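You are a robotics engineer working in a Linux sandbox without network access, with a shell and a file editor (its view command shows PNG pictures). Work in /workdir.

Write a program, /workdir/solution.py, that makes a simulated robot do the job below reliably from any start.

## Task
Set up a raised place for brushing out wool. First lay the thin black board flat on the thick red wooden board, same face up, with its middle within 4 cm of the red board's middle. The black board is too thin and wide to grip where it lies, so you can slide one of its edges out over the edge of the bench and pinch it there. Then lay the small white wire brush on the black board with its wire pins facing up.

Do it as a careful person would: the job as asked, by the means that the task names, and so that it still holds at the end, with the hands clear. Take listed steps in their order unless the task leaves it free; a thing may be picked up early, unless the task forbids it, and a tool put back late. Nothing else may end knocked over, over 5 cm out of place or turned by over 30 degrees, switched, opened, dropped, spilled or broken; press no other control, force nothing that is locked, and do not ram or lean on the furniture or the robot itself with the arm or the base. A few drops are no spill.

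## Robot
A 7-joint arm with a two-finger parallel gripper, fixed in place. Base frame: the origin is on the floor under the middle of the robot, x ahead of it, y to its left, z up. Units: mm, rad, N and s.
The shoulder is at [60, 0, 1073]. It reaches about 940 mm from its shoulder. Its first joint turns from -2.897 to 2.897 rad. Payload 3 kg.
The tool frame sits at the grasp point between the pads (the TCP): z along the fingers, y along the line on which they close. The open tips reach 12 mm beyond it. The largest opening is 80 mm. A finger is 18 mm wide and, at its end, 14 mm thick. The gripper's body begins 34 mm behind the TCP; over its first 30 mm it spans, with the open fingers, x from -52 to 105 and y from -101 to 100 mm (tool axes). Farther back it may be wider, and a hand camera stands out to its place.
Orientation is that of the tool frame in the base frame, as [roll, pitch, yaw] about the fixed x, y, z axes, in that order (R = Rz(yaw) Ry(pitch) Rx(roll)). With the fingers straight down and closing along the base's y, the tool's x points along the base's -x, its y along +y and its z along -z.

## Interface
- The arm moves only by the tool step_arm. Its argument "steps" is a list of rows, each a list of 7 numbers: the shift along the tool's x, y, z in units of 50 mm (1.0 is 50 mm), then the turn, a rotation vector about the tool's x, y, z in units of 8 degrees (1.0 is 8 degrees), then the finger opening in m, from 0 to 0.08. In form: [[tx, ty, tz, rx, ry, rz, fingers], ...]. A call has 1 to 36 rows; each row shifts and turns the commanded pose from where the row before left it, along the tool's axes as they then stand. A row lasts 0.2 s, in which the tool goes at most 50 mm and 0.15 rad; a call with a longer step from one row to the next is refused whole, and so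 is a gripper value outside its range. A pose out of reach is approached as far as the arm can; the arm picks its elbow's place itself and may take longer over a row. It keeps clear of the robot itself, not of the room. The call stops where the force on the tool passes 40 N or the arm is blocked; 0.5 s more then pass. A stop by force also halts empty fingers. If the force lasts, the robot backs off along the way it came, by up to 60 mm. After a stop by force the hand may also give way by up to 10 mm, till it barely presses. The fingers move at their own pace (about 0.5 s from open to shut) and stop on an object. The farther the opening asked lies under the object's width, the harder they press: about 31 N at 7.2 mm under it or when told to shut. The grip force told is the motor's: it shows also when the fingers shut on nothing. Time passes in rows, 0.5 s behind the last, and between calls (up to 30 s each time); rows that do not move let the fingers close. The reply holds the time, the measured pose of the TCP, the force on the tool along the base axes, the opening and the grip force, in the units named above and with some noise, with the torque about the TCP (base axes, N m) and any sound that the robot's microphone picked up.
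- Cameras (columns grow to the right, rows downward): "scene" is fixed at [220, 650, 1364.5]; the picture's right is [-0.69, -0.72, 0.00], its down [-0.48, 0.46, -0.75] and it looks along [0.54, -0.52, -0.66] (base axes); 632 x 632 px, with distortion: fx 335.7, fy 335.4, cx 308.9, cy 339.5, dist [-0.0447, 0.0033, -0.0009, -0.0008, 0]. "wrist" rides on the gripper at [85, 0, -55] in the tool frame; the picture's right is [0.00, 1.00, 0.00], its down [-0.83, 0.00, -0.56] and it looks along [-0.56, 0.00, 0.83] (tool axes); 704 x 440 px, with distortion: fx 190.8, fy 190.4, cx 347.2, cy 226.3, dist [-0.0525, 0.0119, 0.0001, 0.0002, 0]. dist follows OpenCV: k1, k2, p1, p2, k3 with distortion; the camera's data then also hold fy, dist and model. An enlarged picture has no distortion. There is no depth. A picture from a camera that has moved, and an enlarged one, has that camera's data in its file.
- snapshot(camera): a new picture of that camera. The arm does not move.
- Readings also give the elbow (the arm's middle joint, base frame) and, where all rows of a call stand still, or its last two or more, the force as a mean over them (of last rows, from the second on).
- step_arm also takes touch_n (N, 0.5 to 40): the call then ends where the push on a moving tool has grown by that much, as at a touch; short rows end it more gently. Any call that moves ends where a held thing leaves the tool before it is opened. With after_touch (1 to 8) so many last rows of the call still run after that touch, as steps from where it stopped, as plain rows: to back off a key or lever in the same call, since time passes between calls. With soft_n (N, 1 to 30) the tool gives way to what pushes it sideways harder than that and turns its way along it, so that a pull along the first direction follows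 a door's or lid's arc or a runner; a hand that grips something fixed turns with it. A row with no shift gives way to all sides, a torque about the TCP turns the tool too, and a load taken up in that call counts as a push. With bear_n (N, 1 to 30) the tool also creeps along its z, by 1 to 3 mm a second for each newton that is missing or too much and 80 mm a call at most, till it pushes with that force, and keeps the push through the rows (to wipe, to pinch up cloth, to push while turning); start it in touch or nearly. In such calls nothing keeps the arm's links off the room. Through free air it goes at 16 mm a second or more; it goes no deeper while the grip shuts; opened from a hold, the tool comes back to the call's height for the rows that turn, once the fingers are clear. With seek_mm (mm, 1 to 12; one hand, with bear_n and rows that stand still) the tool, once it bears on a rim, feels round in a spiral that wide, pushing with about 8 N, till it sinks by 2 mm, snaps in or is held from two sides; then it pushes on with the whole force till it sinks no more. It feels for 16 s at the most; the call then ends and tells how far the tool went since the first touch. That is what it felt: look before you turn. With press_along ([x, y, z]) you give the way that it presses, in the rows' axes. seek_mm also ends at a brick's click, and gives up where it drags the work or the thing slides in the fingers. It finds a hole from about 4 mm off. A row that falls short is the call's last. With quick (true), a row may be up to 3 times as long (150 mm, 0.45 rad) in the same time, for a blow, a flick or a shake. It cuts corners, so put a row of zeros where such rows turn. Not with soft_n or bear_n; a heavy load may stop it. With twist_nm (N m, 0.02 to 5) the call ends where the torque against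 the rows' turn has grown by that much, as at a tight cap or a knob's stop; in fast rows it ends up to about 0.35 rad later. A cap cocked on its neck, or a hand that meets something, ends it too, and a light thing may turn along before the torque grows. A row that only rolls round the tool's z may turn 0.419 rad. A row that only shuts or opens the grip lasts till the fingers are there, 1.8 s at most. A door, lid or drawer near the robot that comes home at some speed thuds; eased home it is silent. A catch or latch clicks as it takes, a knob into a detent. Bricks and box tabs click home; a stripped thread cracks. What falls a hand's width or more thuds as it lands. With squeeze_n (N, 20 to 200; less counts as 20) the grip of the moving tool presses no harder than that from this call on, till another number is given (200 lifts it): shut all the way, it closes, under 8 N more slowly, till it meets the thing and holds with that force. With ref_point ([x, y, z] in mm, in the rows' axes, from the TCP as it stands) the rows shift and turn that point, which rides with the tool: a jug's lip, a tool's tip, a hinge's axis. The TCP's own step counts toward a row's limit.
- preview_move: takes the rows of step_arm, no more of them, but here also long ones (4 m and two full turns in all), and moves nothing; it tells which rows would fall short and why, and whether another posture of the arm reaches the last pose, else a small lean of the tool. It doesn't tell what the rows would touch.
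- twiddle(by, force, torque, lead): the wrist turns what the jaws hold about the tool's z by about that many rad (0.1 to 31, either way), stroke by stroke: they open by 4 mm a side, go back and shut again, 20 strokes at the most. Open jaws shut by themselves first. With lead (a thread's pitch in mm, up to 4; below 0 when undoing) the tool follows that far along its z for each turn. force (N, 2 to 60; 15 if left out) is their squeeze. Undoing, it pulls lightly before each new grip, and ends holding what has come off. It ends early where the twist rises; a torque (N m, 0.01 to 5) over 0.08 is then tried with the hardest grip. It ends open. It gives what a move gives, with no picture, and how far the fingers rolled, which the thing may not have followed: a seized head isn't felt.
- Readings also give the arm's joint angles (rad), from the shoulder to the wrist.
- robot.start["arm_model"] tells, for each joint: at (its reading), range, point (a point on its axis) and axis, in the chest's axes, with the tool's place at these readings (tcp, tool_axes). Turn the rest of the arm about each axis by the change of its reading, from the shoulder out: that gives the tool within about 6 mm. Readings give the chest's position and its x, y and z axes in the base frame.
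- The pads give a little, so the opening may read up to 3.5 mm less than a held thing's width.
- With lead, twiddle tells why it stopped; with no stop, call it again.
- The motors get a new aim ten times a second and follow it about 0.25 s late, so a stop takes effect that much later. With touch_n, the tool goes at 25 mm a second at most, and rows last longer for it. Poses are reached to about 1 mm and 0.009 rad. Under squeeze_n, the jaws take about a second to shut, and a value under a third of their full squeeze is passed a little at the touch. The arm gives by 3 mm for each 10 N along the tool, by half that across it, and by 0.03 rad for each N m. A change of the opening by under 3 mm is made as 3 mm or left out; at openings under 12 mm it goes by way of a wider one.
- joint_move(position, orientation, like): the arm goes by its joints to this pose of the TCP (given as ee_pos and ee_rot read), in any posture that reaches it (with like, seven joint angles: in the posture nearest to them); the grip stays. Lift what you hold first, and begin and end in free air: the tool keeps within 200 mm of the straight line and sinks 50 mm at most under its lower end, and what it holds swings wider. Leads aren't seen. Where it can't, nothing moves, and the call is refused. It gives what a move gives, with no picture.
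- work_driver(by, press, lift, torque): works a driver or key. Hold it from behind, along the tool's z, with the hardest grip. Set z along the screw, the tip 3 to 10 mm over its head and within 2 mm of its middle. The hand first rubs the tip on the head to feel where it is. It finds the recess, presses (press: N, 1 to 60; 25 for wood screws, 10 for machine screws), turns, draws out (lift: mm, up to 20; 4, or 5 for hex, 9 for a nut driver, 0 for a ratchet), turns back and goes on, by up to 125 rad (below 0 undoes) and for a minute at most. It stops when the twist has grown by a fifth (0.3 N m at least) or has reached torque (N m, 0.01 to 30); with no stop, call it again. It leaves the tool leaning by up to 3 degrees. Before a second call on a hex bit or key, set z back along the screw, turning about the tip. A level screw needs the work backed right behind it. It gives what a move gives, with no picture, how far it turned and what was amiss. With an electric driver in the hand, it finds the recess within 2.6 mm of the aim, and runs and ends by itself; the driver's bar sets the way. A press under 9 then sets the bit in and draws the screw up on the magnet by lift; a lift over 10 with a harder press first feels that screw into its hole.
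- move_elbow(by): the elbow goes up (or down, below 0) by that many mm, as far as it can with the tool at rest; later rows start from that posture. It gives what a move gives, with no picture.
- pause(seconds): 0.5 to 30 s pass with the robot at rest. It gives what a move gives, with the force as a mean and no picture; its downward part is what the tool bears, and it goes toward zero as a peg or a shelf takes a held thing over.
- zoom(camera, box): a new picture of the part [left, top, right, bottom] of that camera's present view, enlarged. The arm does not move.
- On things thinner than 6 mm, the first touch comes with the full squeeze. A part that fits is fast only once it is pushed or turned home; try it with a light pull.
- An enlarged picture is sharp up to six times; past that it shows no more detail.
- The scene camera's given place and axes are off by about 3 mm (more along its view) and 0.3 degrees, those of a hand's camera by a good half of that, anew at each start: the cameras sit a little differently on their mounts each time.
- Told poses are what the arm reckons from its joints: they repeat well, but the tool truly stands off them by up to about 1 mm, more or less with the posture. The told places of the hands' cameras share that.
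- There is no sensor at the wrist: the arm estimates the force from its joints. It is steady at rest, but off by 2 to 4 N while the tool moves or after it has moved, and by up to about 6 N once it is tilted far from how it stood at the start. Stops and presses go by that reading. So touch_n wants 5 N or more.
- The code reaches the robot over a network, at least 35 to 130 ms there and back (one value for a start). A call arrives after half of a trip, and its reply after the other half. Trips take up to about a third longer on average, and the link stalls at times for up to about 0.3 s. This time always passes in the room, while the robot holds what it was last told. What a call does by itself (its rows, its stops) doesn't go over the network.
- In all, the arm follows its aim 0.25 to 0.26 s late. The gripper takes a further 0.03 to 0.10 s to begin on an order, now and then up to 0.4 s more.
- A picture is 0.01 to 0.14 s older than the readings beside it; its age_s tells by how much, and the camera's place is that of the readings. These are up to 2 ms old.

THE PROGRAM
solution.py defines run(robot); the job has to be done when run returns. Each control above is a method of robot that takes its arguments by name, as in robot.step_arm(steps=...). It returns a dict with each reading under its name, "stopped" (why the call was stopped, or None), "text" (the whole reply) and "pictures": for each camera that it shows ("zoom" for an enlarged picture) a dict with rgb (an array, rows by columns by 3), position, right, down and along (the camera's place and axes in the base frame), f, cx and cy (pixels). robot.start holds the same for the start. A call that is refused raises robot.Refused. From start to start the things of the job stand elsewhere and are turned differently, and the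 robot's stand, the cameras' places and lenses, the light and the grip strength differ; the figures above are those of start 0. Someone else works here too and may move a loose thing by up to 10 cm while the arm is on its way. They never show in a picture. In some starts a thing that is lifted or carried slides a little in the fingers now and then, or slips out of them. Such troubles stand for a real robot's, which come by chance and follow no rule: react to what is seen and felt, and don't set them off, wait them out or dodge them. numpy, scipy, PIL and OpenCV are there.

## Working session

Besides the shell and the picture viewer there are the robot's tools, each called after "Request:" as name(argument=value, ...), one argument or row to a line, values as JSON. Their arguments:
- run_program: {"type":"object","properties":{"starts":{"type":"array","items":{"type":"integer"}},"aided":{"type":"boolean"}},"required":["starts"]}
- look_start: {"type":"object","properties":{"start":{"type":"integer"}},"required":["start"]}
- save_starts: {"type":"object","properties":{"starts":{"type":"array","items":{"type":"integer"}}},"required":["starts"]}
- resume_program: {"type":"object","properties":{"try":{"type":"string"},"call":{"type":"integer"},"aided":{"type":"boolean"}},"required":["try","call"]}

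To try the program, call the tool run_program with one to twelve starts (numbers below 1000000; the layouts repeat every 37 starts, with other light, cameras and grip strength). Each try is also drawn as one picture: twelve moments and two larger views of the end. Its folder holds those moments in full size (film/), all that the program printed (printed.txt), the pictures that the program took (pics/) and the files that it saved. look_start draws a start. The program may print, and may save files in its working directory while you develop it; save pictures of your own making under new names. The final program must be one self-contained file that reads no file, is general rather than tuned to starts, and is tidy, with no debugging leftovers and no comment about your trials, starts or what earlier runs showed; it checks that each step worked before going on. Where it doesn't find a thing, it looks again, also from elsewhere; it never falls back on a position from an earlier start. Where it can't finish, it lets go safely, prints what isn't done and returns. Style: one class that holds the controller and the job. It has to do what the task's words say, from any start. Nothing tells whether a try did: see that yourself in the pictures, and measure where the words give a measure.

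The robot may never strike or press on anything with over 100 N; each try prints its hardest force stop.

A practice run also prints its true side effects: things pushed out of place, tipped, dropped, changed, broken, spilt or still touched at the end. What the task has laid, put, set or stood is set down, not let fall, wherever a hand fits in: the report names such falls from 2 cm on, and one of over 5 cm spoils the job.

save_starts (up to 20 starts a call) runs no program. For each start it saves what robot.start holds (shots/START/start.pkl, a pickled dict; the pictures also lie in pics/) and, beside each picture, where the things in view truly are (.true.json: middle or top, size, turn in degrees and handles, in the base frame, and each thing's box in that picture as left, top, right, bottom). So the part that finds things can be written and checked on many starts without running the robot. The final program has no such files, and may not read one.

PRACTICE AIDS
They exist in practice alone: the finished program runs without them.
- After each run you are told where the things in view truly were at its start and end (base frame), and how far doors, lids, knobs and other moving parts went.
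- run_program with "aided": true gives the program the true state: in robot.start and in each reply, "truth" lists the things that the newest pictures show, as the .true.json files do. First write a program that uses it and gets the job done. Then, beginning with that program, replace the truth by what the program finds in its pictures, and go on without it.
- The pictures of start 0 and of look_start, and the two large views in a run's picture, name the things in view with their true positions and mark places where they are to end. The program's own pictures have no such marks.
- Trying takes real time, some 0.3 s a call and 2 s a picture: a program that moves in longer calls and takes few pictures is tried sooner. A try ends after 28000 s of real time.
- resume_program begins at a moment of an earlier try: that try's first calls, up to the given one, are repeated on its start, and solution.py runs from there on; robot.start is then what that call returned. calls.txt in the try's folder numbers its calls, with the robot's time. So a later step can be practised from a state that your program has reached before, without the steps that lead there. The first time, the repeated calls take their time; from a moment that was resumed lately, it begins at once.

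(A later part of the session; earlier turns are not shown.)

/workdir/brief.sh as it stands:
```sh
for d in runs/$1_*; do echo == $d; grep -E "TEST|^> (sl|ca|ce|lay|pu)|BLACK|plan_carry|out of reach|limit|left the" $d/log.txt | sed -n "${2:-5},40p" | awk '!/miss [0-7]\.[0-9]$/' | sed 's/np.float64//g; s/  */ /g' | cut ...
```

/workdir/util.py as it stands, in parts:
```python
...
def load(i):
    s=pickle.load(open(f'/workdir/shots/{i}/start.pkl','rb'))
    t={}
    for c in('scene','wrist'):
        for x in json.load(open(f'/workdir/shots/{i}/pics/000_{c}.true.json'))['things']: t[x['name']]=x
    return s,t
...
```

View /workdir/runs/022_start72/film.png

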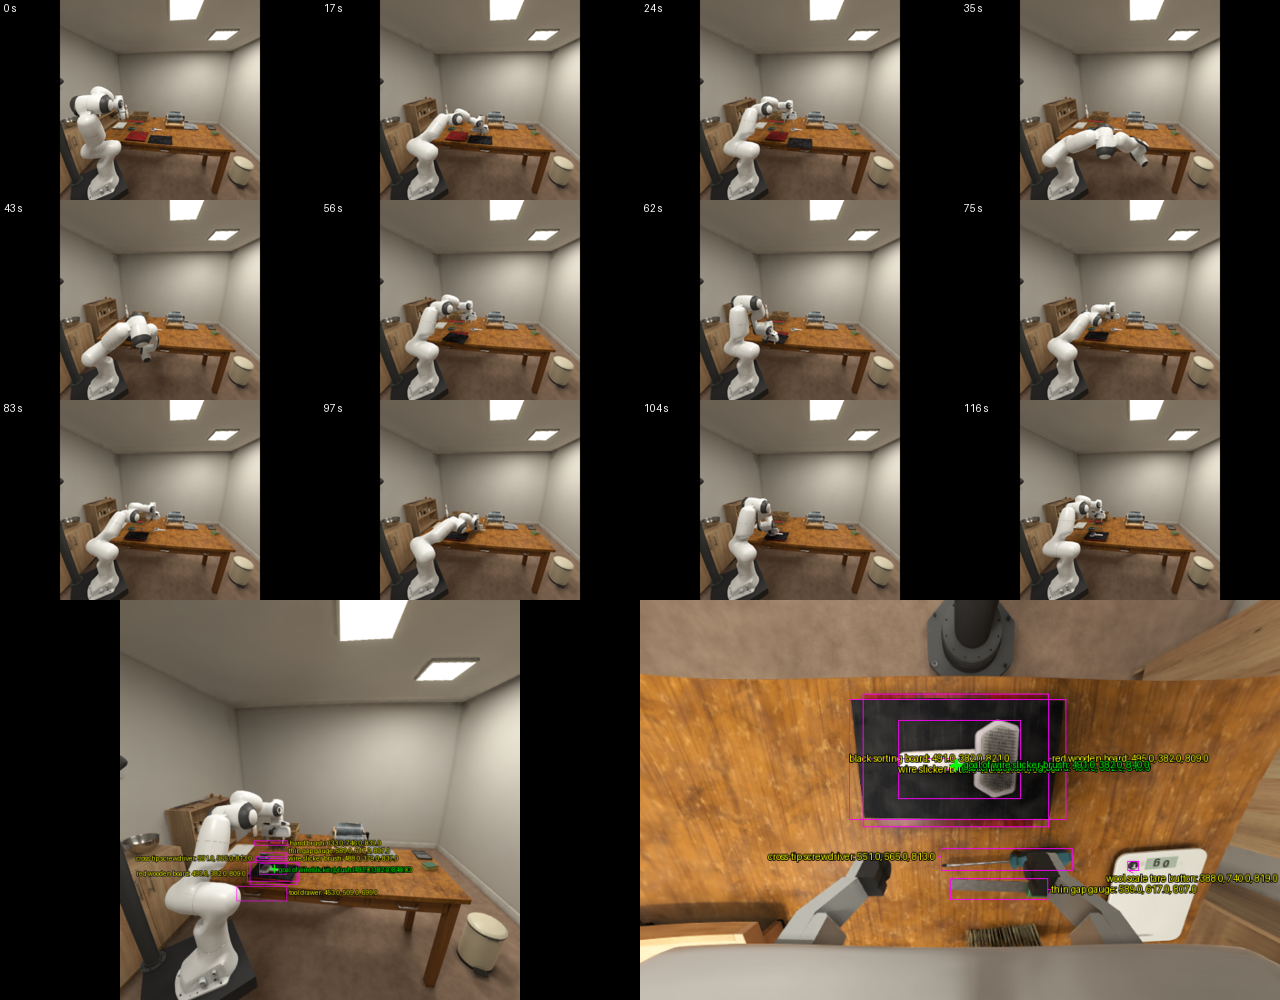

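```bash
cd /workdir && sed 's/np.float64//g; s/  */ /g' runs/022_start72/log.txt | cut -c1-190 | sed -n '1,400p' | grep -v "< fit" | tail -n 100
```

```text
 13 step_ t23.7 [ 238.6 661. 1009.2] F[-1.6, -2.4, -0.3] gap 79.9/0.0 q[ 0.7 0.6 -0.3 1.3 0.1 1.5 -0.4] 
 14 snapshot {'camera': 'wrist'}
 view 5 look_at_boards
 < see_boards True
 RED red [ 79.4 617.2 800.1] yaw 134.8 sh 1.00 iv 1.00 su 200 fr 0.1 ERR [-0.5 -3. 0.1] -0.2 tilt 0
 BLACK black [399.5 524.6 800.1] yaw 135.0 sh 1.00 iv 1.00 su 174 fr 0.7 ERR [-0.8 -4.3 0.1] 0.0 tilt 0 miss 333.2
 < plan_carry {'merit': 39.47, 'margin': 41.59, 'side': 1.0, 'pick': array([697.7, -55.4, 803.6]), 'put': array([469.7, 189.7, 821.1]), 'posture': array([-0.8, 1.2, 0.5, 1.5, 1. , 1.4, -0.9]
> carry
 15 joint t27.5 [563.8 408.8 979.9] F[1.2, -0.3, -4.9] gap 79.9/0.0 q[-1. 0.8 0.6 1.6 1. 1.6 -0.7] 
 16 step_ t29.1 [563.6 408.9 802.9] F[-0.5, 0.5, -5.4] gap 43.9/0.1 q[-0.9 1.2 0.5 1.4 0.9 1.5 -0.8] 
 17 step_ t30.8 [532. 454. 803.3] F[1.1, 0.4, -4.4] gap 43.9/0.2 q[-0.8 1.2 0.5 1.5 0.9 1.4 -0.9] 
 18 step_ t32.2 [532.2 453.8 803. ] F[1.0, 0.4, -4.4] gap 5.9/27.0 q[-0.8 1.2 0.5 1.5 0.9 1.4 -0.9] HELD [400.2 528.9 803. ] y-45.0 tilt0 [800.0, 806.0]
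 19 step_ t33.8 [532.2 454.2 839. ] F[0.4, 0.3, -7.1] gap 5.9/26.7 q[-0.8 1.1 0.6 1.5 1. 1.4 -0.9] HELD [400.2 528.9 838. ] y-45.0 tilt1 [834.0, 843.0]
 20 step_ t35.2 [532.2 464.9 839.3] F[1.1, 0.3, -7.4] gap 5.9/26.9 q[-0.9 1. 0.6 1.7 1.1 1.2 -0.9] HELD [415.1 562.1 838. ] y-55.0 tilt1 [834.0, 843.0]
 21 step_ t42.6 [197.5 466.5 839.1] F[0.8, 1.6, -8.6] gap 5.9/27.4 q[-1. 0.8 0.9 2.5 1.6 1. -1.6] HELD [ 80.6 562.9 838. ] y-55.0 tilt1 [833.0, 843.0]
 22 step_ t45.5 [197.4 466.6 821.1] F[0.5, 0.0, -2.6] gap 5.9/26.8 q[-0.9 0.9 0.8 2.5 1.6 1. -1.6] stopped in row 10: the force on the tool changed by as much HELD [ 79.9 563.6 822. ] y-55.0
 < lower_to True
 23 step_ t46.9 [197.4 466.6 821. ] F[1.0, -0.2, -3.9] gap 43.9/0.1 q[-0.9 0.9 0.8 2.5 1.6 1. -1.6] 
 24 step_ t48.2 [267.9 454.8 821.1] F[0.8, -0.9, -4.2] gap 43.9/0.1 q[-1. 0.9 0.7 2.4 1.5 1. -1.5] 
 25 step_ t50.6 [595. 409.4 821.3] F[-1.2, 0.8, -4.8] gap 43.9/0.1 q[-0.9 1.2 0.5 1.4 1. 1.4 -0.9] 
 26 step_ t52.2 [563.8 410. 981.3] F[-1.8, 1.5, -3.1] gap 43.9/0.2 q[-1. 0.8 0.6 1.6 1. 1.6 -0.7] 
 27 joint t55.5 [ 239.1 632.4 1009.2] F[-1.1, -1.6, 0.2] gap 43.9/0.1 q[ 0.6 0.5 -0.1 1.5 -0.1 1.5 -0.3] 
 28 snapshot {'camera': 'wrist'}
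 view 6 look_at_boards
 < see_boards True
 RED red [ 79.6 617.7 800.1] yaw 134.8 sh 0.99 iv 0.92 su 65 fr 0.2 ERR [-0.3 -2.5 0.1] -0.2 tilt 0
 BLACK black [ 80.6 560.3 818.1] yaw 125.2 sh 0.84 iv 1.00 su 164 fr 0.8 ERR [ 0.7 -3.3 0.1] 0.2 tilt 0 miss 57.4
> centre
 29 step_ t57.8 [ 61. 448.7 900.3] F[-1.3, -1.4, -1.3] gap 79.9/0.0 q[ 0.7 -0.1 0. 2.7 -0. 0.5 0.1] 
 30 snapshot {'camera': 'wrist'}
 view 7 shove
 31 step_ t59.2 [ 61.3 449.2 851.7] F[-0.7, -2.5, -2.4] gap 79.9/0.0 q[ 0.7 0.1 0. 2.7 -0. 0.4 0.1] 
 32 step_ t61.7 [ 61.3 449.4 832.1] F[-0.8, -1.5, -1.0] gap 79.9/0.1 q[ 0.7 0.1 0. 2.7 -0. 0.3 0.1] 
 < lower_to True
 33 step_ t64.1 [ 79.2 520.4 831.9] F[-1.4, -2.4, -0.8] gap 79.9/0.2 q[ 0.6 0.3 0.1 2.5 -0. 0.4 -0. ] 
 34 step_ t64.9 [ 78.5 516.2 831.9] F[-0.9, 0.0, -0.6] gap 79.9/0.1 q[ 0.6 0.3 0.1 2.5 -0. 0.4 -0. ] 
 35 step_ t65.9 [ 78.6 515.7 890.2] F[-1.9, -2.2, 0.5] gap 79.9/0.2 q[ 0.6 0.1 0.1 2.5 -0. 0.6 -0.1] 
 36 step_ t67.7 [ 80. 650. 1009.2] F[-1.2, -2.5, 0.1] gap 79.9/0.2 q[ 0.7 0.5 0. 1.5 -0. 1.5 -0. ] 
 37 snapshot {'camera': 'wrist'}
 view 8 look_at_boards
 < see_boards True
 RED red [ 80.2 616.7 800.1] yaw 134.9 sh 1.00 iv 1.00 su 16 fr 0.0 ERR [ 0.3 -3.4 0.1] -0.1 tilt 0
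 BLACK black [ 76.9 614. 818.1] yaw 134.8 sh 0.99 iv 1.00 su 173 fr 0.8 ERR [-0.2 -3.3 0.1] -0.2 tilt 0 miss 4.2
> look_for_brush
 < see_brush False
 38 step_ t70.1 [ 263. 773.6 1004.6] F[-1.8, -1.6, -0.5] gap 79.9/0.1 q[ 0.5 0.8 -0. 1. 0. 1.3 -0.3] 
 39 snapshot {'camera': 'wrist'}
 view 9 look_for_brush
 < see_brush True
 BRUSH white [316.5 826.5 800.1] yaw 314.6 sh 1.00 iv 1.00 su 85 fr -0.4 ERR [ 1.2 -3.6 0.6] -0.4 tilt 0 True
 < look_for_brush True
> lay_brush
> reach_brush
 < choose_grip {'spot': [-54.5, (-31.0)], 'heading': 1.57, 'lean': 0.0, 'width': 60.5, 'opening': 80.0, 'merit': -15.0}
 40 joint t75.4 [261.9 795.8 970.2] F[-0.7, -2.1, -1.4] gap 79.9/0.1 q[ 0.4 1. 0.2 0.9 -0.2 1.3 -3.3] 
 41 step_ t76.5 [261.8 795.8 890.1] F[-1.4, -0.8, -1.8] gap 79.9/0.0 q[ 0.4 1. 0.2 1. -0.2 1.2 -3.3] 
 42 snapshot {'camera': 'wrist'}
 view 10 reach_brush
 < see_brush True
 BRUSH white [330.7 831.3 800.1] yaw 314.6 sh 0.96 iv 1.00 su 84 fr -0.5 ERR [-32.1 0.4 0.6] 0.6 tilt 0 True
 < choose_grip {'spot': [-54.5, (-31.0)], 'heading': -1.57, 'lean': 0.0, 'width': 60.5, 'opening': 80.0, 'merit': -16.93}
 43 step_ t78.0 [261.6 795.6 969.5] F[-0.3, -2.5, 0.6] gap 79.9/0.2 q[ 0.4 1. 0.2 0.9 -0.2 1.3 -3.3] 
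 44 joint t82.9 [270. 781.2 970.5] F[0.2, -1.0, -1.1] gap 79.9/0.1 q[ 0.5 0.9 -0.1 1. 0. 1.3 -0.3] 
 45 step_ t84.1 [275.6 800.3 890.3] F[-0.4, -0.1, -0.8] gap 79.9/0.0 q[ 0.5 1.1 -0. 0.9 0. 1.2 -0.3] 
 46 snapshot {'camera': 'wrist'}
 view 11 reach_brush
 < see_brush True
 BRUSH white [369.7 828. 800.1] yaw 314.2 sh 0.87 iv 0.99 su 76 fr -0.4 ERR [ 0.6 -2.2 0.6] 0.2 tilt 0 True
 < choose_grip {'spot': [-54.5, (-32.94704790911304)], 'heading': 1.57, 'lean': 0.17, 'width': 60.5, 'opening': 80.0, 'merit': -19.36}
 47 step_ t85.5 [276. 800.1 969.8] F[-0.7, -2.4, 0.5] gap 79.9/0.0 q[ 0.5 1. -0. 0.7 0. 1.4 -0.3] 
 48 joint t90.4 [314.2 783.3 969.9] F[-0.5, -0.3, 0.3] gap 79.9/0.0 q[ 0.1 0.8 0.4 1.2 -0.3 1. -3.4] 
 49 step_ t91.5 [315. 782.6 890. ] F[-1.0, -2.1, -1.4] gap 79.9/0.0 q[ 0.1 0.9 0.4 1.2 -0.3 0.9 -3.3] 
 50 snapshot {'camera': 'wrist'}
 view 12 reach_brush
 < see_brush True
 BRUSH white [370. 831.9 800.1] yaw 313.9 sh 1.00 iv 1.00 su 85 fr -0.9 ERR [0.9 1.7 0.6] -0.1 tilt 0 True
 51 step_ t92.9 [314.9 800.4 849.9] F[-0.3, -1.6, -1.1] gap 79.9/0.0 q[ 0.2 1.1 0.4 1.1 -0.4 0.9 -3.3] 
 52 snapshot {'camera': 'wrist'}
 view 13 reach_brush
 < reach_brush {'spot': [-54.5, (-32.94704790911304)], 'heading': 1.57, 'lean': 0.17, 'width': 60.5, 'opening': 80.0, 'merit': -19.36}
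 53 step_ t97.0 [315.3 800.4 815.8] F[-3.1, 0.5, -1.1] gap 79.9/0.2 q[ 0.2 1.1 0.4 1. -0.4 0.9 -3.3] 
 < lower_to True
 54 step_ t98.8 [315.1 800.4 815.9] F[-2.7, 0.3, -1.0] gap 60.5/26.0 q[ 0.2 1.1 0.4 1. -0.4 0.9 -3.3] HELD [370.5 831.6 813. ] y44.0 tilt0 [800.0, 825.0]
 55 step_ t100.3 [314.7 800.1 858.5] F[-1.3, -1.8, -2.1] gap 60.5/26.9 q[ 0.2 1.1 0.4 1.1 -0.4 0.9 -3.3] HELD [369.8 830.9 855. ] y44.0 tilt0 [842.0, 867.0]
 56 step_ t104.2 [ 21.8 581.9 858.1] F[-0.2, -1.8, -1.4] gap 60.5/26.3 q[ 0.3 0.3 0.5 2.4 -0.4 0.3 -2.8] HELD [ 77.1 613.1 855. ] y45.0 tilt0 [842.0, 868.0]
 57 step_ t107.1 [ 21.9 581.8 841. ] F[-1.0, -2.0, 0.9] gap 60.5/26.7 q[ 0.3 0.4 0.4 2.4 -0.5 0.3 -2.7] stopped in row 10: the force on the tool changed by as much HELD [ 77.1 613.1 837. ] y
 < lower_to True
 58 step_ t108.5 [ 21.9 581.8 841. ] F[-1.1, -1.9, 0.0] gap 79.9/0.1 q[ 0.3 0.4 0.4 2.4 -0.5 0.3 -2.7] 
 59 step_ t109.7 [ 21.8 581.6 880.2] F[0.6, -1.6, -0.9] gap 79.9/0.1 q[ 0.3 0.3 0.5 2.4 -0.4 0.4 -2.8] 
 60 step_ t110.8 [ 21.9 581.9 970. ] F[0.1, -0.8, -2.3] gap 79.9/0.1 q[ 0.1 0.1 0.7 2.4 -0.1 0.6 -3. ] 
 61 joint t115.6 [ 78.9 676.6 1008.7] F[-1.6, -2.3, 1.7] gap 79.9/0.1 q[ 0.8 0.6 -0.1 1.4 0. 1.5 -0.1] 
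 62 snapshot {'camera': 'wrist'}
 view 14 look_at_boards
 < see_boards True
 RED red [ 79.5 616.9 800.1] yaw 135.0 sh 1.00 iv 1.00 su 17 fr 0.1 ERR [-0.4 -3.2 0.1] -0.0 tilt 0
 BLACK black [ 76.1 614.2 818.1] yaw 134.8 sh 1.00 iv 1.00 su 174 fr 0.8 ERR [-0.9 -3.1 0.1] -0.2 tilt 0 miss 4.3
> look_for_brush
 < see_brush True
 BRUSH white [ 76.6 610.4 824.1] yaw 315.3 sh 0.91 iv 1.00 su 63 fr -0.4 ERR [-0.5 -2.6 -0.4] 0.3 tilt 0 True
 < look_for_brush True
```

```bash
cd /workdir && cat exp/red.py; cat exp/drop.py; ls runs | tail -n 40; grep -h TEST runs/02[01]_*/log.txt
```

```text
# ---- test hook: before the job, the red board is shoved somewhere else ----
_assess = Job.assess
_state2 = {'done': False}
def assess(self):
    if not _state2['done'] and self.bench_felt:
        _state2['done'] = True
        dt, dn = MOVES[int(self.robot.start['pictures']['wrist']['rgb'].sum()) % len(MOVES)]
        L('TEST red moved by', dt, dn)
        T = turned(self.inward, -np.pi / 2); xy = self.red.xy.copy()
        for d, u, half in ((dt, T, 130), (dn, self.inward, 100)):
            if d:
                u = u * np.sign(d); p = xy - (half + 25) * u
                side = bearing(u) + np.pi * (u @ (xy - self.shoulder[:2]) > 0)
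                self.opening = 0.08
                self.travel(at(p, self.bench + 90), hand_down(side)); self.move(at(p, self.bench + 20), speed=80)
                self.move(at(p + (abs(d) + 16) * u, self.bench + 20), speed=50); self.move(self.aim - at(6 * u, 0)); self.rise(90)
                xy += abs(d) * u
    return _assess(self)
Job.assess = assess

# ---- test hook: the board is let go part of the way ----
import os
_bear = Job.bear
_state = {'done': False}
def bear(self, width, *moves):
    if width == BLACK.thick and len(moves) == 3 and not _state['done']:
        _state['done'] = True
        share = SHARES[int(self.robot.start['pictures']['wrist']['rgb'].sum()) % len(SHARES)]
        L('TEST drop at', share)
        self.move(*moves[0])
        if share > 1: self.move(*moves[1]); goal, share = moves[2], share - 1
        else: goal = moves[1]
        turn = Rotation.from_matrix(goal[1] @ self.aim_axes.T).as_rotvec()
        self.move(self.aim + share * (goal[0] - self.aim), Rotation.from_rotvec(turn * share).as_matrix() @ self.aim_axes, 80)
        self.set_fingers(70)
        self.move(self.aim - 40 * self.aim_axes[:, 2], speed=150)
        self.set_fingers(0)
        return False
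    return _bear(self, width, *moves)
Job.bear = bear
013_start68
013_start69
013_start70
013_start71
013_start72
013_start73
014_start43
014_start70
014_start73
015_start1
015_start2
015_start22
015_start33
015_start6
015_start9
016_start1
016_start2
016_start22
016_start33
016_start6
016_start9
017_start1
017_start2
017_start22
017_start6
017_start9
018_start6
019_start6
020_start1
020_start14
020_start2
020_start22
020_start9
021_start2
022_start0
022_start2
022_start60
022_start61
022_start70
022_start72
TEST red moved by -95 0
TEST red moved by 0 95
TEST red moved by -95 0
TEST red moved by 0 60
TEST red moved by 0 95
```

```bash
cd /workdir && grep -H TEST runs/02[01]_*/log.txt; ls runs/021_start2; tail -n 3 runs/021_start2/solution.py 2>/dev/null; (cat main.py dbg.py exp/red.py; echo "MOVES=[(0,60),(0,95),(-95,0)]") > solution.py; python3 - <<'E'
import pickle,glob
for s in (1,2,9,14,22):
    try:
        st=pickle.load(open(f'shots/{s}/start.pkl','rb')); print(s,int(st['pictures']['wrist']['rgb'].sum())%3)
    except Exception as e: print(s,e)
E
```

```text
runs/020_start1/log.txt:TEST red moved by -95 0
runs/020_start14/log.txt:TEST red moved by 0 95
runs/020_start2/log.txt:TEST red moved by -95 0
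runs/020_start22/log.txt:TEST red moved by 0 60
runs/020_start9/log.txt:TEST red moved by 0 95
a.png
calls.txt
film
film.png
pics
printed.txt
solution.py
        show('wait',robot.step_arm(steps=[[0,0,0,0,0,0,0]]))
    import cv2
    cv2.imwrite('a.png',robot.snapshot(camera='scene')['pictures']['scene']['rgb'][...,::-1])
1 1
2 1
9 0
14 1
22 0
```

```bash
cd /workdir && (cat main.py dbg.py exp/red.py; echo "MOVES=[(0,95),(-95,0),(0,60)]") > solution.py; tail -n 3 runs/020_start2/solution.py
```

```text
                xy += abs(d) * u
    return _assess(self)
Job.assess = assess
```

Request:
run_program(
  starts=[2,9,14],
  aided=true,
)

```text
start 2: the program ran to its end; ended at 128 s after 78 calls; force stops 0; side effects: red board was pushed out of place; picture: runs/023_start2/film.png
truly, at the start (base frame, mm): black sorting board middle [594.0, 99.0, 803.0], turned -45.0 degrees; red wooden board middle [389.0, 347.0, 809.0], turned 45.0 degrees; wire slicker brush middle [703.0, 329.0, 812.0], turned 45.0 degrees; cross-tip screwdriver middle [444.0, 530.0, 813.0], turned -41.0 degrees; wool scale tare button middle [282.0, 705.0, 819.0], slid to -0.0 (shut 0.0, open 2.0); thin gap gauge middle [483.0, 582.0, 807.0], turned -48.0 degrees; tool drawer middle [347.0, 474.0, 695.0], slid to 0.0 (shut 0.0, open 300.0); wool scale middle [297.0, 806.0, 809.0], turned -41.0 degrees; hand brush middle [527.0, 711.0, 839.0], turned -39.0 degrees
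truly, at the end (base frame, mm): black sorting board middle [420.0, 385.0, 821.0], turned -47.0 degrees; red wooden board middle [428.0, 385.0, 809.0], turned 45.0 degrees; wire slicker brush middle [420.0, 380.0, 837.0], turned 42.0 degrees; cross-tip screwdriver middle [455.0, 544.0, 813.0], turned -33.0 degrees; thin gap gauge middle [483.0, 582.0, 807.0], turned -48.0 degrees; hand brush middle [527.0, 711.0, 839.0], turned -39.0 degrees; tool drawer middle [347.0, 474.0, 695.0], slid to 0.0 (shut 0.0, open 300.0); wool scale tare button middle [282.0, 705.0, 819.0], slid to -0.0 (shut 0.0, open 2.0)
truly, parts that move: wool scale tare button slides from 0 (shut) to 2 (open) mm: -0 at the start, -0 to -0 on the way, -0 at the end; tool drawer slides from 0 (shut) to 300 (open) mm: 0 at the start, 0 to 0 on the way, 0 at the end; card drawer slides from 0 (shut) to 300 (open) mm: 0 at the start, 0 to 0 on the way, 0 at the end; small drum turns from 0 (shut) to 360 (open) degrees: 0 at the start, 0 to 0 on the way, 0 at the end; wing drawer slides from 0 (shut) to 300 (open) mm: 0 at the start, 0 to 0 on the way, 0 at the end; pulley side bearing block slides from -2 (shut) to 4 (open) mm: 0.1 at the start, 0.1 to 0.1 on the way, 0.1 at the end
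Done.

start 9: the program ran to its end; ended at 527 s after 320 calls; force stops 4, the hardest at 40 N; side effects: screwdriver was pushed out of place; red board was pushed out of place; black board doesn't lie flat; picture: runs/023_start9/film.png
truly, at the start (base frame, mm): black sorting board middle [665.0, 99.0, 803.0], turned -45.0 degrees; red wooden board middle [459.0, 347.0, 809.0], turned 45.0 degrees; wire slicker brush middle [774.0, 329.0, 812.0], turned 45.0 degrees
truly, at the end (base frame, mm): black sorting board middle [456.0, 486.0, 825.0], turned -39.0 degrees; red wooden board middle [528.0, 412.0, 809.0], turned 45.0 degrees; wire slicker brush middle [612.0, 325.0, 831.0], turned 45.0 degrees; cross-tip screwdriver middle [545.0, 580.0, 813.0], turned -29.0 degrees; thin gap gauge middle [564.0, 595.0, 807.0], turned -40.0 degrees; hand brush middle [597.0, 711.0, 839.0], turned -39.0 degrees; wool scale tare button middle [353.0, 705.0, 819.0], slid to -0.0 (shut 0.0, open 2.0); wool scale middle [367.0, 806.0, 809.0], turned -41.0 degrees
truly, parts that move: tool drawer slides from 0 (shut) to 300 (open) mm: 0 at the start, 0 to 0 on the way, 0 at the end; wool scale tare button slides from 0 (shut) to 2 (open) mm: -0 at the start, -0 to -0 on the way, -0 at the end; small drum turns from 0 (shut) to 360 (open) degrees: 0 at the start, 0 to 0 on the way, 0 at the end; pulley side front block screw turns from 0 (shut) to 360 (open) degrees: -0 at the start, -0 to -0 on the way, -0 at the end; card drawer slides from 0 (shut) to 300 (open) mm: 0 at the start, 0 to 0 on the way, 0 at the end; pulley side bearing block slides from -2 (shut) to 4 (open) mm: 0.1 at the start, 0.1 to 0.1 on the way, 0.1 at the end
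Not done: the black board lies 91 mm off the red board's middle.

start 14: the program ran to its end; ended at 111 s after 62 calls; force stops 0; side effects: red board was pushed out of place; picture: runs/023_start14/film.png
truly, at the start (base frame, mm): black sorting board middle [594.0, 241.0, 803.0], turned -45.0 degrees; red wooden board middle [389.0, 488.0, 809.0], turned 45.0 degrees; wire slicker brush middle [703.0, 471.0, 812.0], turned 45.0 degrees; cross-tip screwdriver middle [444.0, 671.0, 813.0], turned -41.0 degrees; tool drawer middle [347.0, 616.0, 695.0], slid to 0.0 (shut 0.0, open 300.0); thin gap gauge middle [483.0, 724.0, 807.0], turned -48.0 degrees; wool scale tare button middle [282.0, 847.0, 819.0], slid to -0.0 (shut 0.0, open 2.0)
truly, at the end (base frame, mm): black sorting board middle [322.0, 552.0, 821.0], turned -45.0 degrees; red wooden board middle [323.0, 553.0, 809.0], turned 45.0 degrees; wire slicker brush middle [321.0, 549.0, 837.0], turned 45.0 degrees; cross-tip screwdriver middle [444.0, 671.0, 813.0], turned -41.0 degrees; thin gap gauge middle [483.0, 724.0, 807.0], turned -48.0 degrees; tool drawer middle [347.0, 616.0, 695.0], slid to 0.0 (shut 0.0, open 300.0); wool scale tare button middle [282.0, 847.0, 819.0], slid to -0.0 (shut 0.0, open 2.0); hand brush middle [527.0, 852.0, 839.0], turned -39.0 degrees; wool scale middle [297.0, 948.0, 809.0], turned -41.0 degrees
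truly, parts that move: tool drawer slides from 0 (shut) to 300 (open) mm: 0 at the start, 0 to 0 on the way, 0 at the end; wool scale tare button slides from 0 (shut) to 2 (open) mm: -0 at the start, -0 to -0 on the way, -0 at the end; card drawer slides from 0 (shut) to 300 (open) mm: 0 at the start, 0 to 0 on the way, 0 at the end; small drum turns from 0 (shut) to 360 (open) degrees: 0 at the start, 0 to 0 on the way, 0 at the end; wing drawer slides from 0 (shut) to 300 (open) mm: 0 at the start, 0 to 0 on the way, 0 at the end; pulley side front cap screw turns from 0 (shut) to 360 (open) degrees: -0 at the start, -0 to -0 on the way, -0 at the end; pulley side bearing block slides from -2 (shut) to 4 (open) mm: 0.1 at the start, 0.1 to 0.1 on the way, 0.1 at the end
Done.
```

```bash
cd /workdir && grep -E "TEST|^> |BLACK|RED|plan_carry|stopped|lower_to" runs/023_start9/log.txt | sed 's/np.float64//g; s/  */ /g' | cut -c1-175 | sed -n 4,90p
```

```text
> slide_out
 8 step_ t16.2 [396.8 650.5 811.8] F[-0.1, -0.6, 0.6] gap 80.2/0.1 q[ 0.1 0.8 0.2 1.5 -0.2 0.8 -0.4] stopped in row 28: the force on the tool changed by as much 
 < lower_to True
TEST red moved by 0 95
 RED red [ 80. 663.4 799.8] yaw 134.7 sh 1.00 iv 0.80 su 167 fr -0.1 ERR [-0.6 -1.3 -0.2] -0.3 tilt 0
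 BLACK black [397.1 479.2 799.8] yaw 134.8 sh 1.00 iv 1.00 su 174 fr 1.3 ERR [-3.1 -1.7 -0.2] -0.2 tilt 0 miss 366.8
 < plan_carry {'merit': -21.63, 'margin': -15.31, 'side': 1.0, 'pick': array([663.4, -86. , 803.3]), 'put': array([409.8, 184.6, 820.8]), 'posture': array([-0.8, 1.1, 0.4, 1.5
> carry
 < lower_to True
 RED red [ 80. 662.9 799.8] yaw 134.6 sh 1.00 iv 0.89 su 63 fr -0.2 ERR [-0.6 -1.8 -0.2] -0.4 tilt 0
 BLACK black [ 88.7 536.7 814.9] yaw 111.5 sh 0.81 iv 1.00 su 126 fr 1.6 LEANS ERR [-0.4 0.7 0.9] -0.5 tilt 8 miss 126.5
 < plan_carry None
> push_uphill
 < lower_to True
 RED red [ 80.1 662.5 799.8] yaw 134.7 sh 1.00 iv 0.89 su 87 fr -0.1 ERR [-0.5 -2.2 -0.2] -0.3 tilt 0
 BLACK black [ 96.8 603.1 817.8] yaw 111.2 sh 1.00 iv 1.00 su 174 fr 1.0 ERR [-0.8 -2.2 -0.2] -0.8 tilt 0 miss 61.6
> centre
 < lower_to True
 RED red [ 80.2 662.3 799.8] yaw 134.8 sh 1.00 iv 0.97 su 55 fr 0.2 ERR [-0.4 -2.4 -0.2] -0.2 tilt 0
 BLACK black [ 99.5 668. 817.8] yaw 124.9 sh 0.98 iv 0.97 su 164 fr 0.9 ERR [-0.9 -2.3 -0.2] -0.1 tilt 0 miss 20.2
> centre
 < lower_to True
 RED red [ 80.1 662.6 799.8] yaw 134.9 sh 1.00 iv 1.00 su 16 fr 0.1 ERR [-0.5 -2. -0.2] -0.1 tilt 0
 BLACK black [ 77. 664.5 817.8] yaw 131.8 sh 0.94 iv 1.00 su 161 fr 0.7 ERR [-1.5 -0.9 -0.2] -0.2 tilt 0 miss 3.6
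> look_for_brush
> lay_brush
> reach_brush
 < lower_to True
 71 step_ t123.3 [130. 692.1 856.9] F[-1.1, 0.4, -0.3] gap 0.0/27.8 q[ 0.8 0.6 -0.1 1.8 0.1 0.8 1.4] stopped in row 10: the held thing left the tool; the command HELD [188.8 7
 RED red [ 79.8 662.9 799.8] yaw 134.7 sh 0.84 iv 1.00 su 107 fr -0.1 ERR [-0.8 -1.8 -0.2] -0.3 tilt 0
 BLACK black [-37.8 611. 817.8] yaw 131.7 sh 0.55 iv 1.00 su 69 fr 0.3 ERR [ 0.4 0.1 -2.2] -3.3 tilt 5 miss 128.6
> centre
 < lower_to True
 RED red [ 80. 662.1 799.8] yaw 134.8 sh 0.86 iv 1.00 su 87 fr 0.2 ERR [-0.6 -2.5 -0.2] -0.2 tilt 0
 BLACK black [-25.6 664.5 817.8] yaw 137.0 sh 0.67 iv 1.00 su 153 fr 1.9 ERR [ 7.7 -2.3 -2.2] -1.0 tilt 6 miss 105.6
> centre
 < lower_to True
 92 step_ t155.3 [-83.5 663.3 832.5] F[-0.4, -0.1, -1.1] gap 80.2/0.0 q[ 0.9 0.6 0.1 1.9 -0.1 0.7 -1.3] stopped in row 1: the force on the tool passed its limit at 
 RED red [ 79.9 662.3 799.8] yaw 134.8 sh 0.86 iv 1.00 su 89 fr 0.2 ERR [-0.7 -2.3 -0.2] -0.2 tilt 0
 BLACK black [-26.8 665.5 817.8] yaw 136.4 sh 0.60 iv 1.00 su 111 fr 1.3 ERR [ 7.1 -2. -1.2] -1.6 tilt 6 miss 106.8
> centre
 < lower_to True
 RED red [ 80.2 662.6 799.8] yaw 134.8 sh 0.85 iv 1.00 su 89 fr 0.1 ERR [-0.4 -2. -0.2] -0.2 tilt 0
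 BLACK black [-26.7 666.2 817.8] yaw 136.5 sh 0.54 iv 1.00 su 74 fr 1.0 ERR [ 8.6 -1.3 -1.2] -1.5 tilt 5 miss 107.0
> centre
 < lower_to True
 RED red [ 80.2 662.6 799.8] yaw 134.8 sh 0.85 iv 1.00 su 88 fr 0.1 ERR [-0.4 -2.1 -0.2] -0.2 tilt 0
 BLACK black [-26.8 666.5 817.8] yaw 136.6 sh 0.56 iv 1.00 su 76 fr 0.8 ERR [ 8.6 -1. -1.2] -2.4 tilt 5 miss 107.1
> centre
 < lower_to True
 RED red [ 80.5 662.4 799.8] yaw 134.9 sh 0.85 iv 1.00 su 88 fr 0.2 ERR [-0.8 -3. -0.2] -0.1 tilt 0
 BLACK black [-28. 666.5 817.8] yaw 136.9 sh 0.54 iv 1.00 su 73 fr 1.0 ERR [ 8.8 -1. -1.2] -2.1 tilt 5 miss 108.6
> centre
 < lower_to True
 133 step_ t220.9 [-83.1 662.8 831.3] F[-0.6, -0.1, 1.0] gap 80.2/0.4 q[ 0.9 0.6 0.1 1.9 -0.1 0.7 -1.3] stopped in row 1: the force on the tool passed its limit at 
 RED red [ 80.6 662.8 799.8] yaw 134.9 sh 0.85 iv 1.00 su 89 fr 0.1 ERR [-1.5 -1.9 -0.2] -0.1 tilt 0
 BLACK black [-29.6 666.9 817.8] yaw 136.8 sh 0.56 iv 1.00 su 92 fr 1.2 ERR [ 7.9 -1.3 -1.2] -2.2 tilt 5 miss 110.2
> centre
 < lower_to True
 RED red [ 80.9 662.5 799.8] yaw 135.0 sh 0.85 iv 1.00 su 89 fr 0.2 ERR [-1.1 -2.2 -0.2] -0.0 tilt 0
 BLACK black [-31.4 666.5 817.8] yaw 137.4 sh 0.62 iv 1.00 su 125 fr 1.8 ERR [ 7.5 -1.8 -1.2] -1.6 tilt 5 miss 112.4
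> centre
 < lower_to True
 RED red [ 81. 662.5 799.8] yaw 135.0 sh 0.84 iv 1.00 su 89 fr 0.2 ERR [-1. -2.2 -0.2] -0.0 tilt 0
 BLACK black [-32.4 665.8 817.8] yaw 137.3 sh 0.65 iv 1.00 su 151 fr 2.2 ERR [ 7.2 -3.1 -1.2] -1.7 tilt 5 miss 113.5
> centre
 < lower_to True
 RED red [ 81.2 663. 799.8] yaw 135.1 sh 0.84 iv 1.00 su 88 fr 0.3 ERR [-0.8 -1.6 -0.2] 0.1 tilt 0
 BLACK black [-40.3 667.7 817.8] yaw 138.6 sh 0.83 iv 1.00 su 128 fr 0.7 ERR [-0.7 -1.2 -0.2] -0.4 tilt 0 miss 121.6
> centre
 < lower_to True
 RED red [ 80.8 663. 799.8] yaw 135.0 sh 0.98 iv 1.00 su 18 fr 0.0 ERR [-1.2 -1.7 -0.2] -0.0 tilt 0
 BLACK black [ 81.5 664.1 817.8] yaw 134.9 sh 0.97 iv 1.00 su 160 fr 0.8 ERR [-1.3 -1.3 -0.2] -0.1 tilt 0 miss 1.2
> look_for_brush
> lay_brush
> reach_brush
 < lower_to True
 < lower_to True
 RED red [ 81.2 663.4 799.8] yaw 135.1 sh 1.00 iv 1.00 su 122 fr -0.0 ERR [-0.8 -1.3 -0.2] 0.1 tilt 0
 BLACK black [-138.2 626.5 811.1] yaw 133.8 sh 0.76 iv 1.00 su 87 fr 0.3 LEANS ERR [ 3.2 -1.5 -5.9] -1.2 tilt 6 miss 222.5
 < plan_carry None
> push_uphill
 195 step_ t326.7 [-313. 630.7 811.8] F[0.3, 0.0, 0.3] gap 80.2/0.1 q[ 1.3 0.8 0.1 1.6 -0.1 0.8 -1. ] stopped in row 27: the force on the tool changed by as much 
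 < lower_to True
 RED red [ 80.3 662.1 799.8] yaw 135.0 sh 0.93 iv 1.00 su 106 fr -0.2 ERR [-1.8 -2.5 -0.2] 0.0 tilt 0
 BLACK black [ 6.2 621.9 817.8] yaw 135.0 sh 0.61 iv 1.00 su 129 fr 0.3 ERR [11.2 -3.9 -7.2] 1.0 tilt 8 miss 84.3
> centre
```

View /workdir/runs/023_start9/film.png

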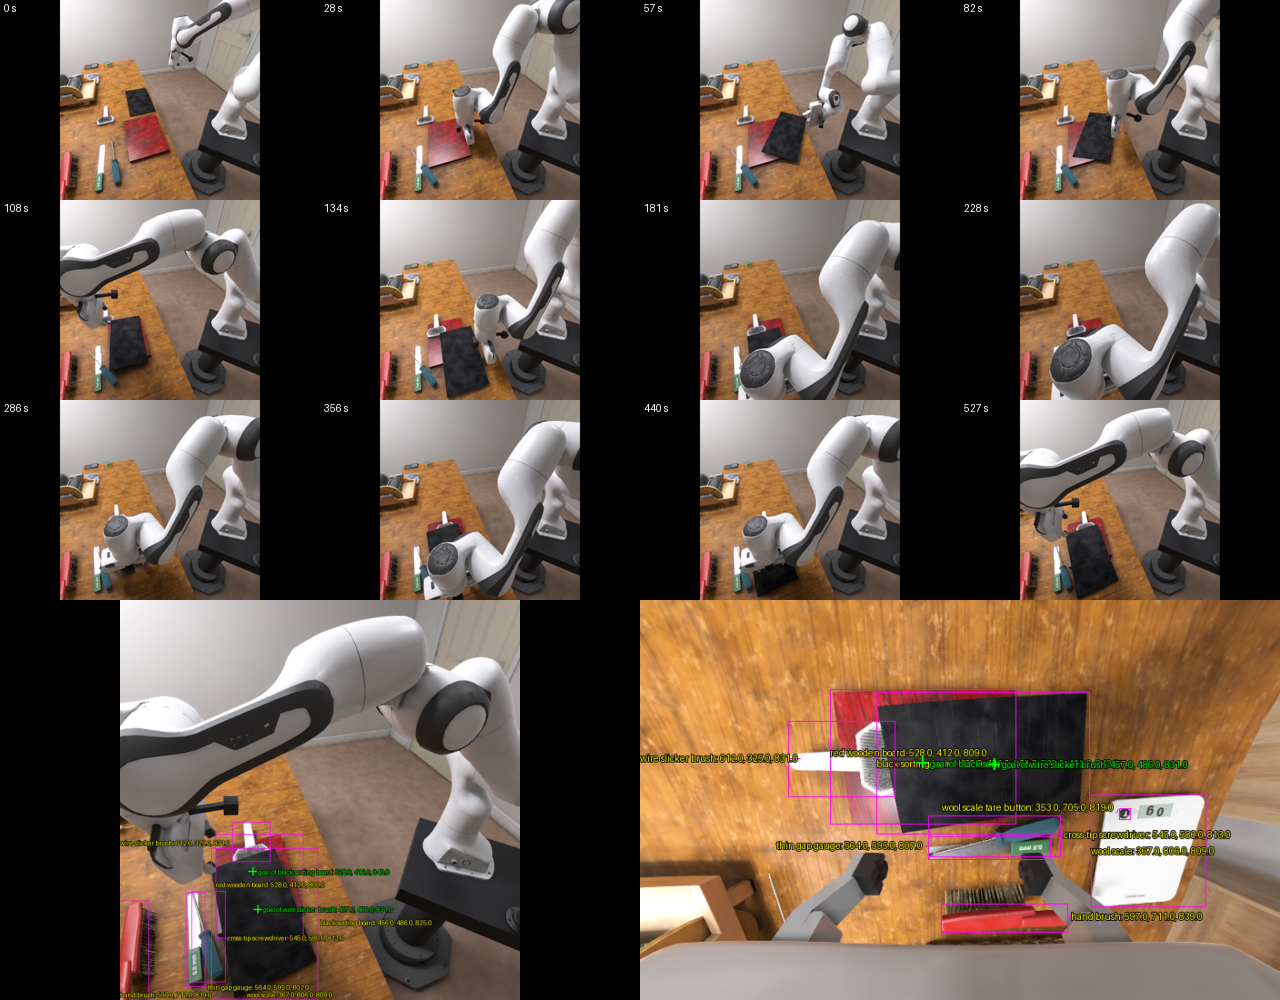

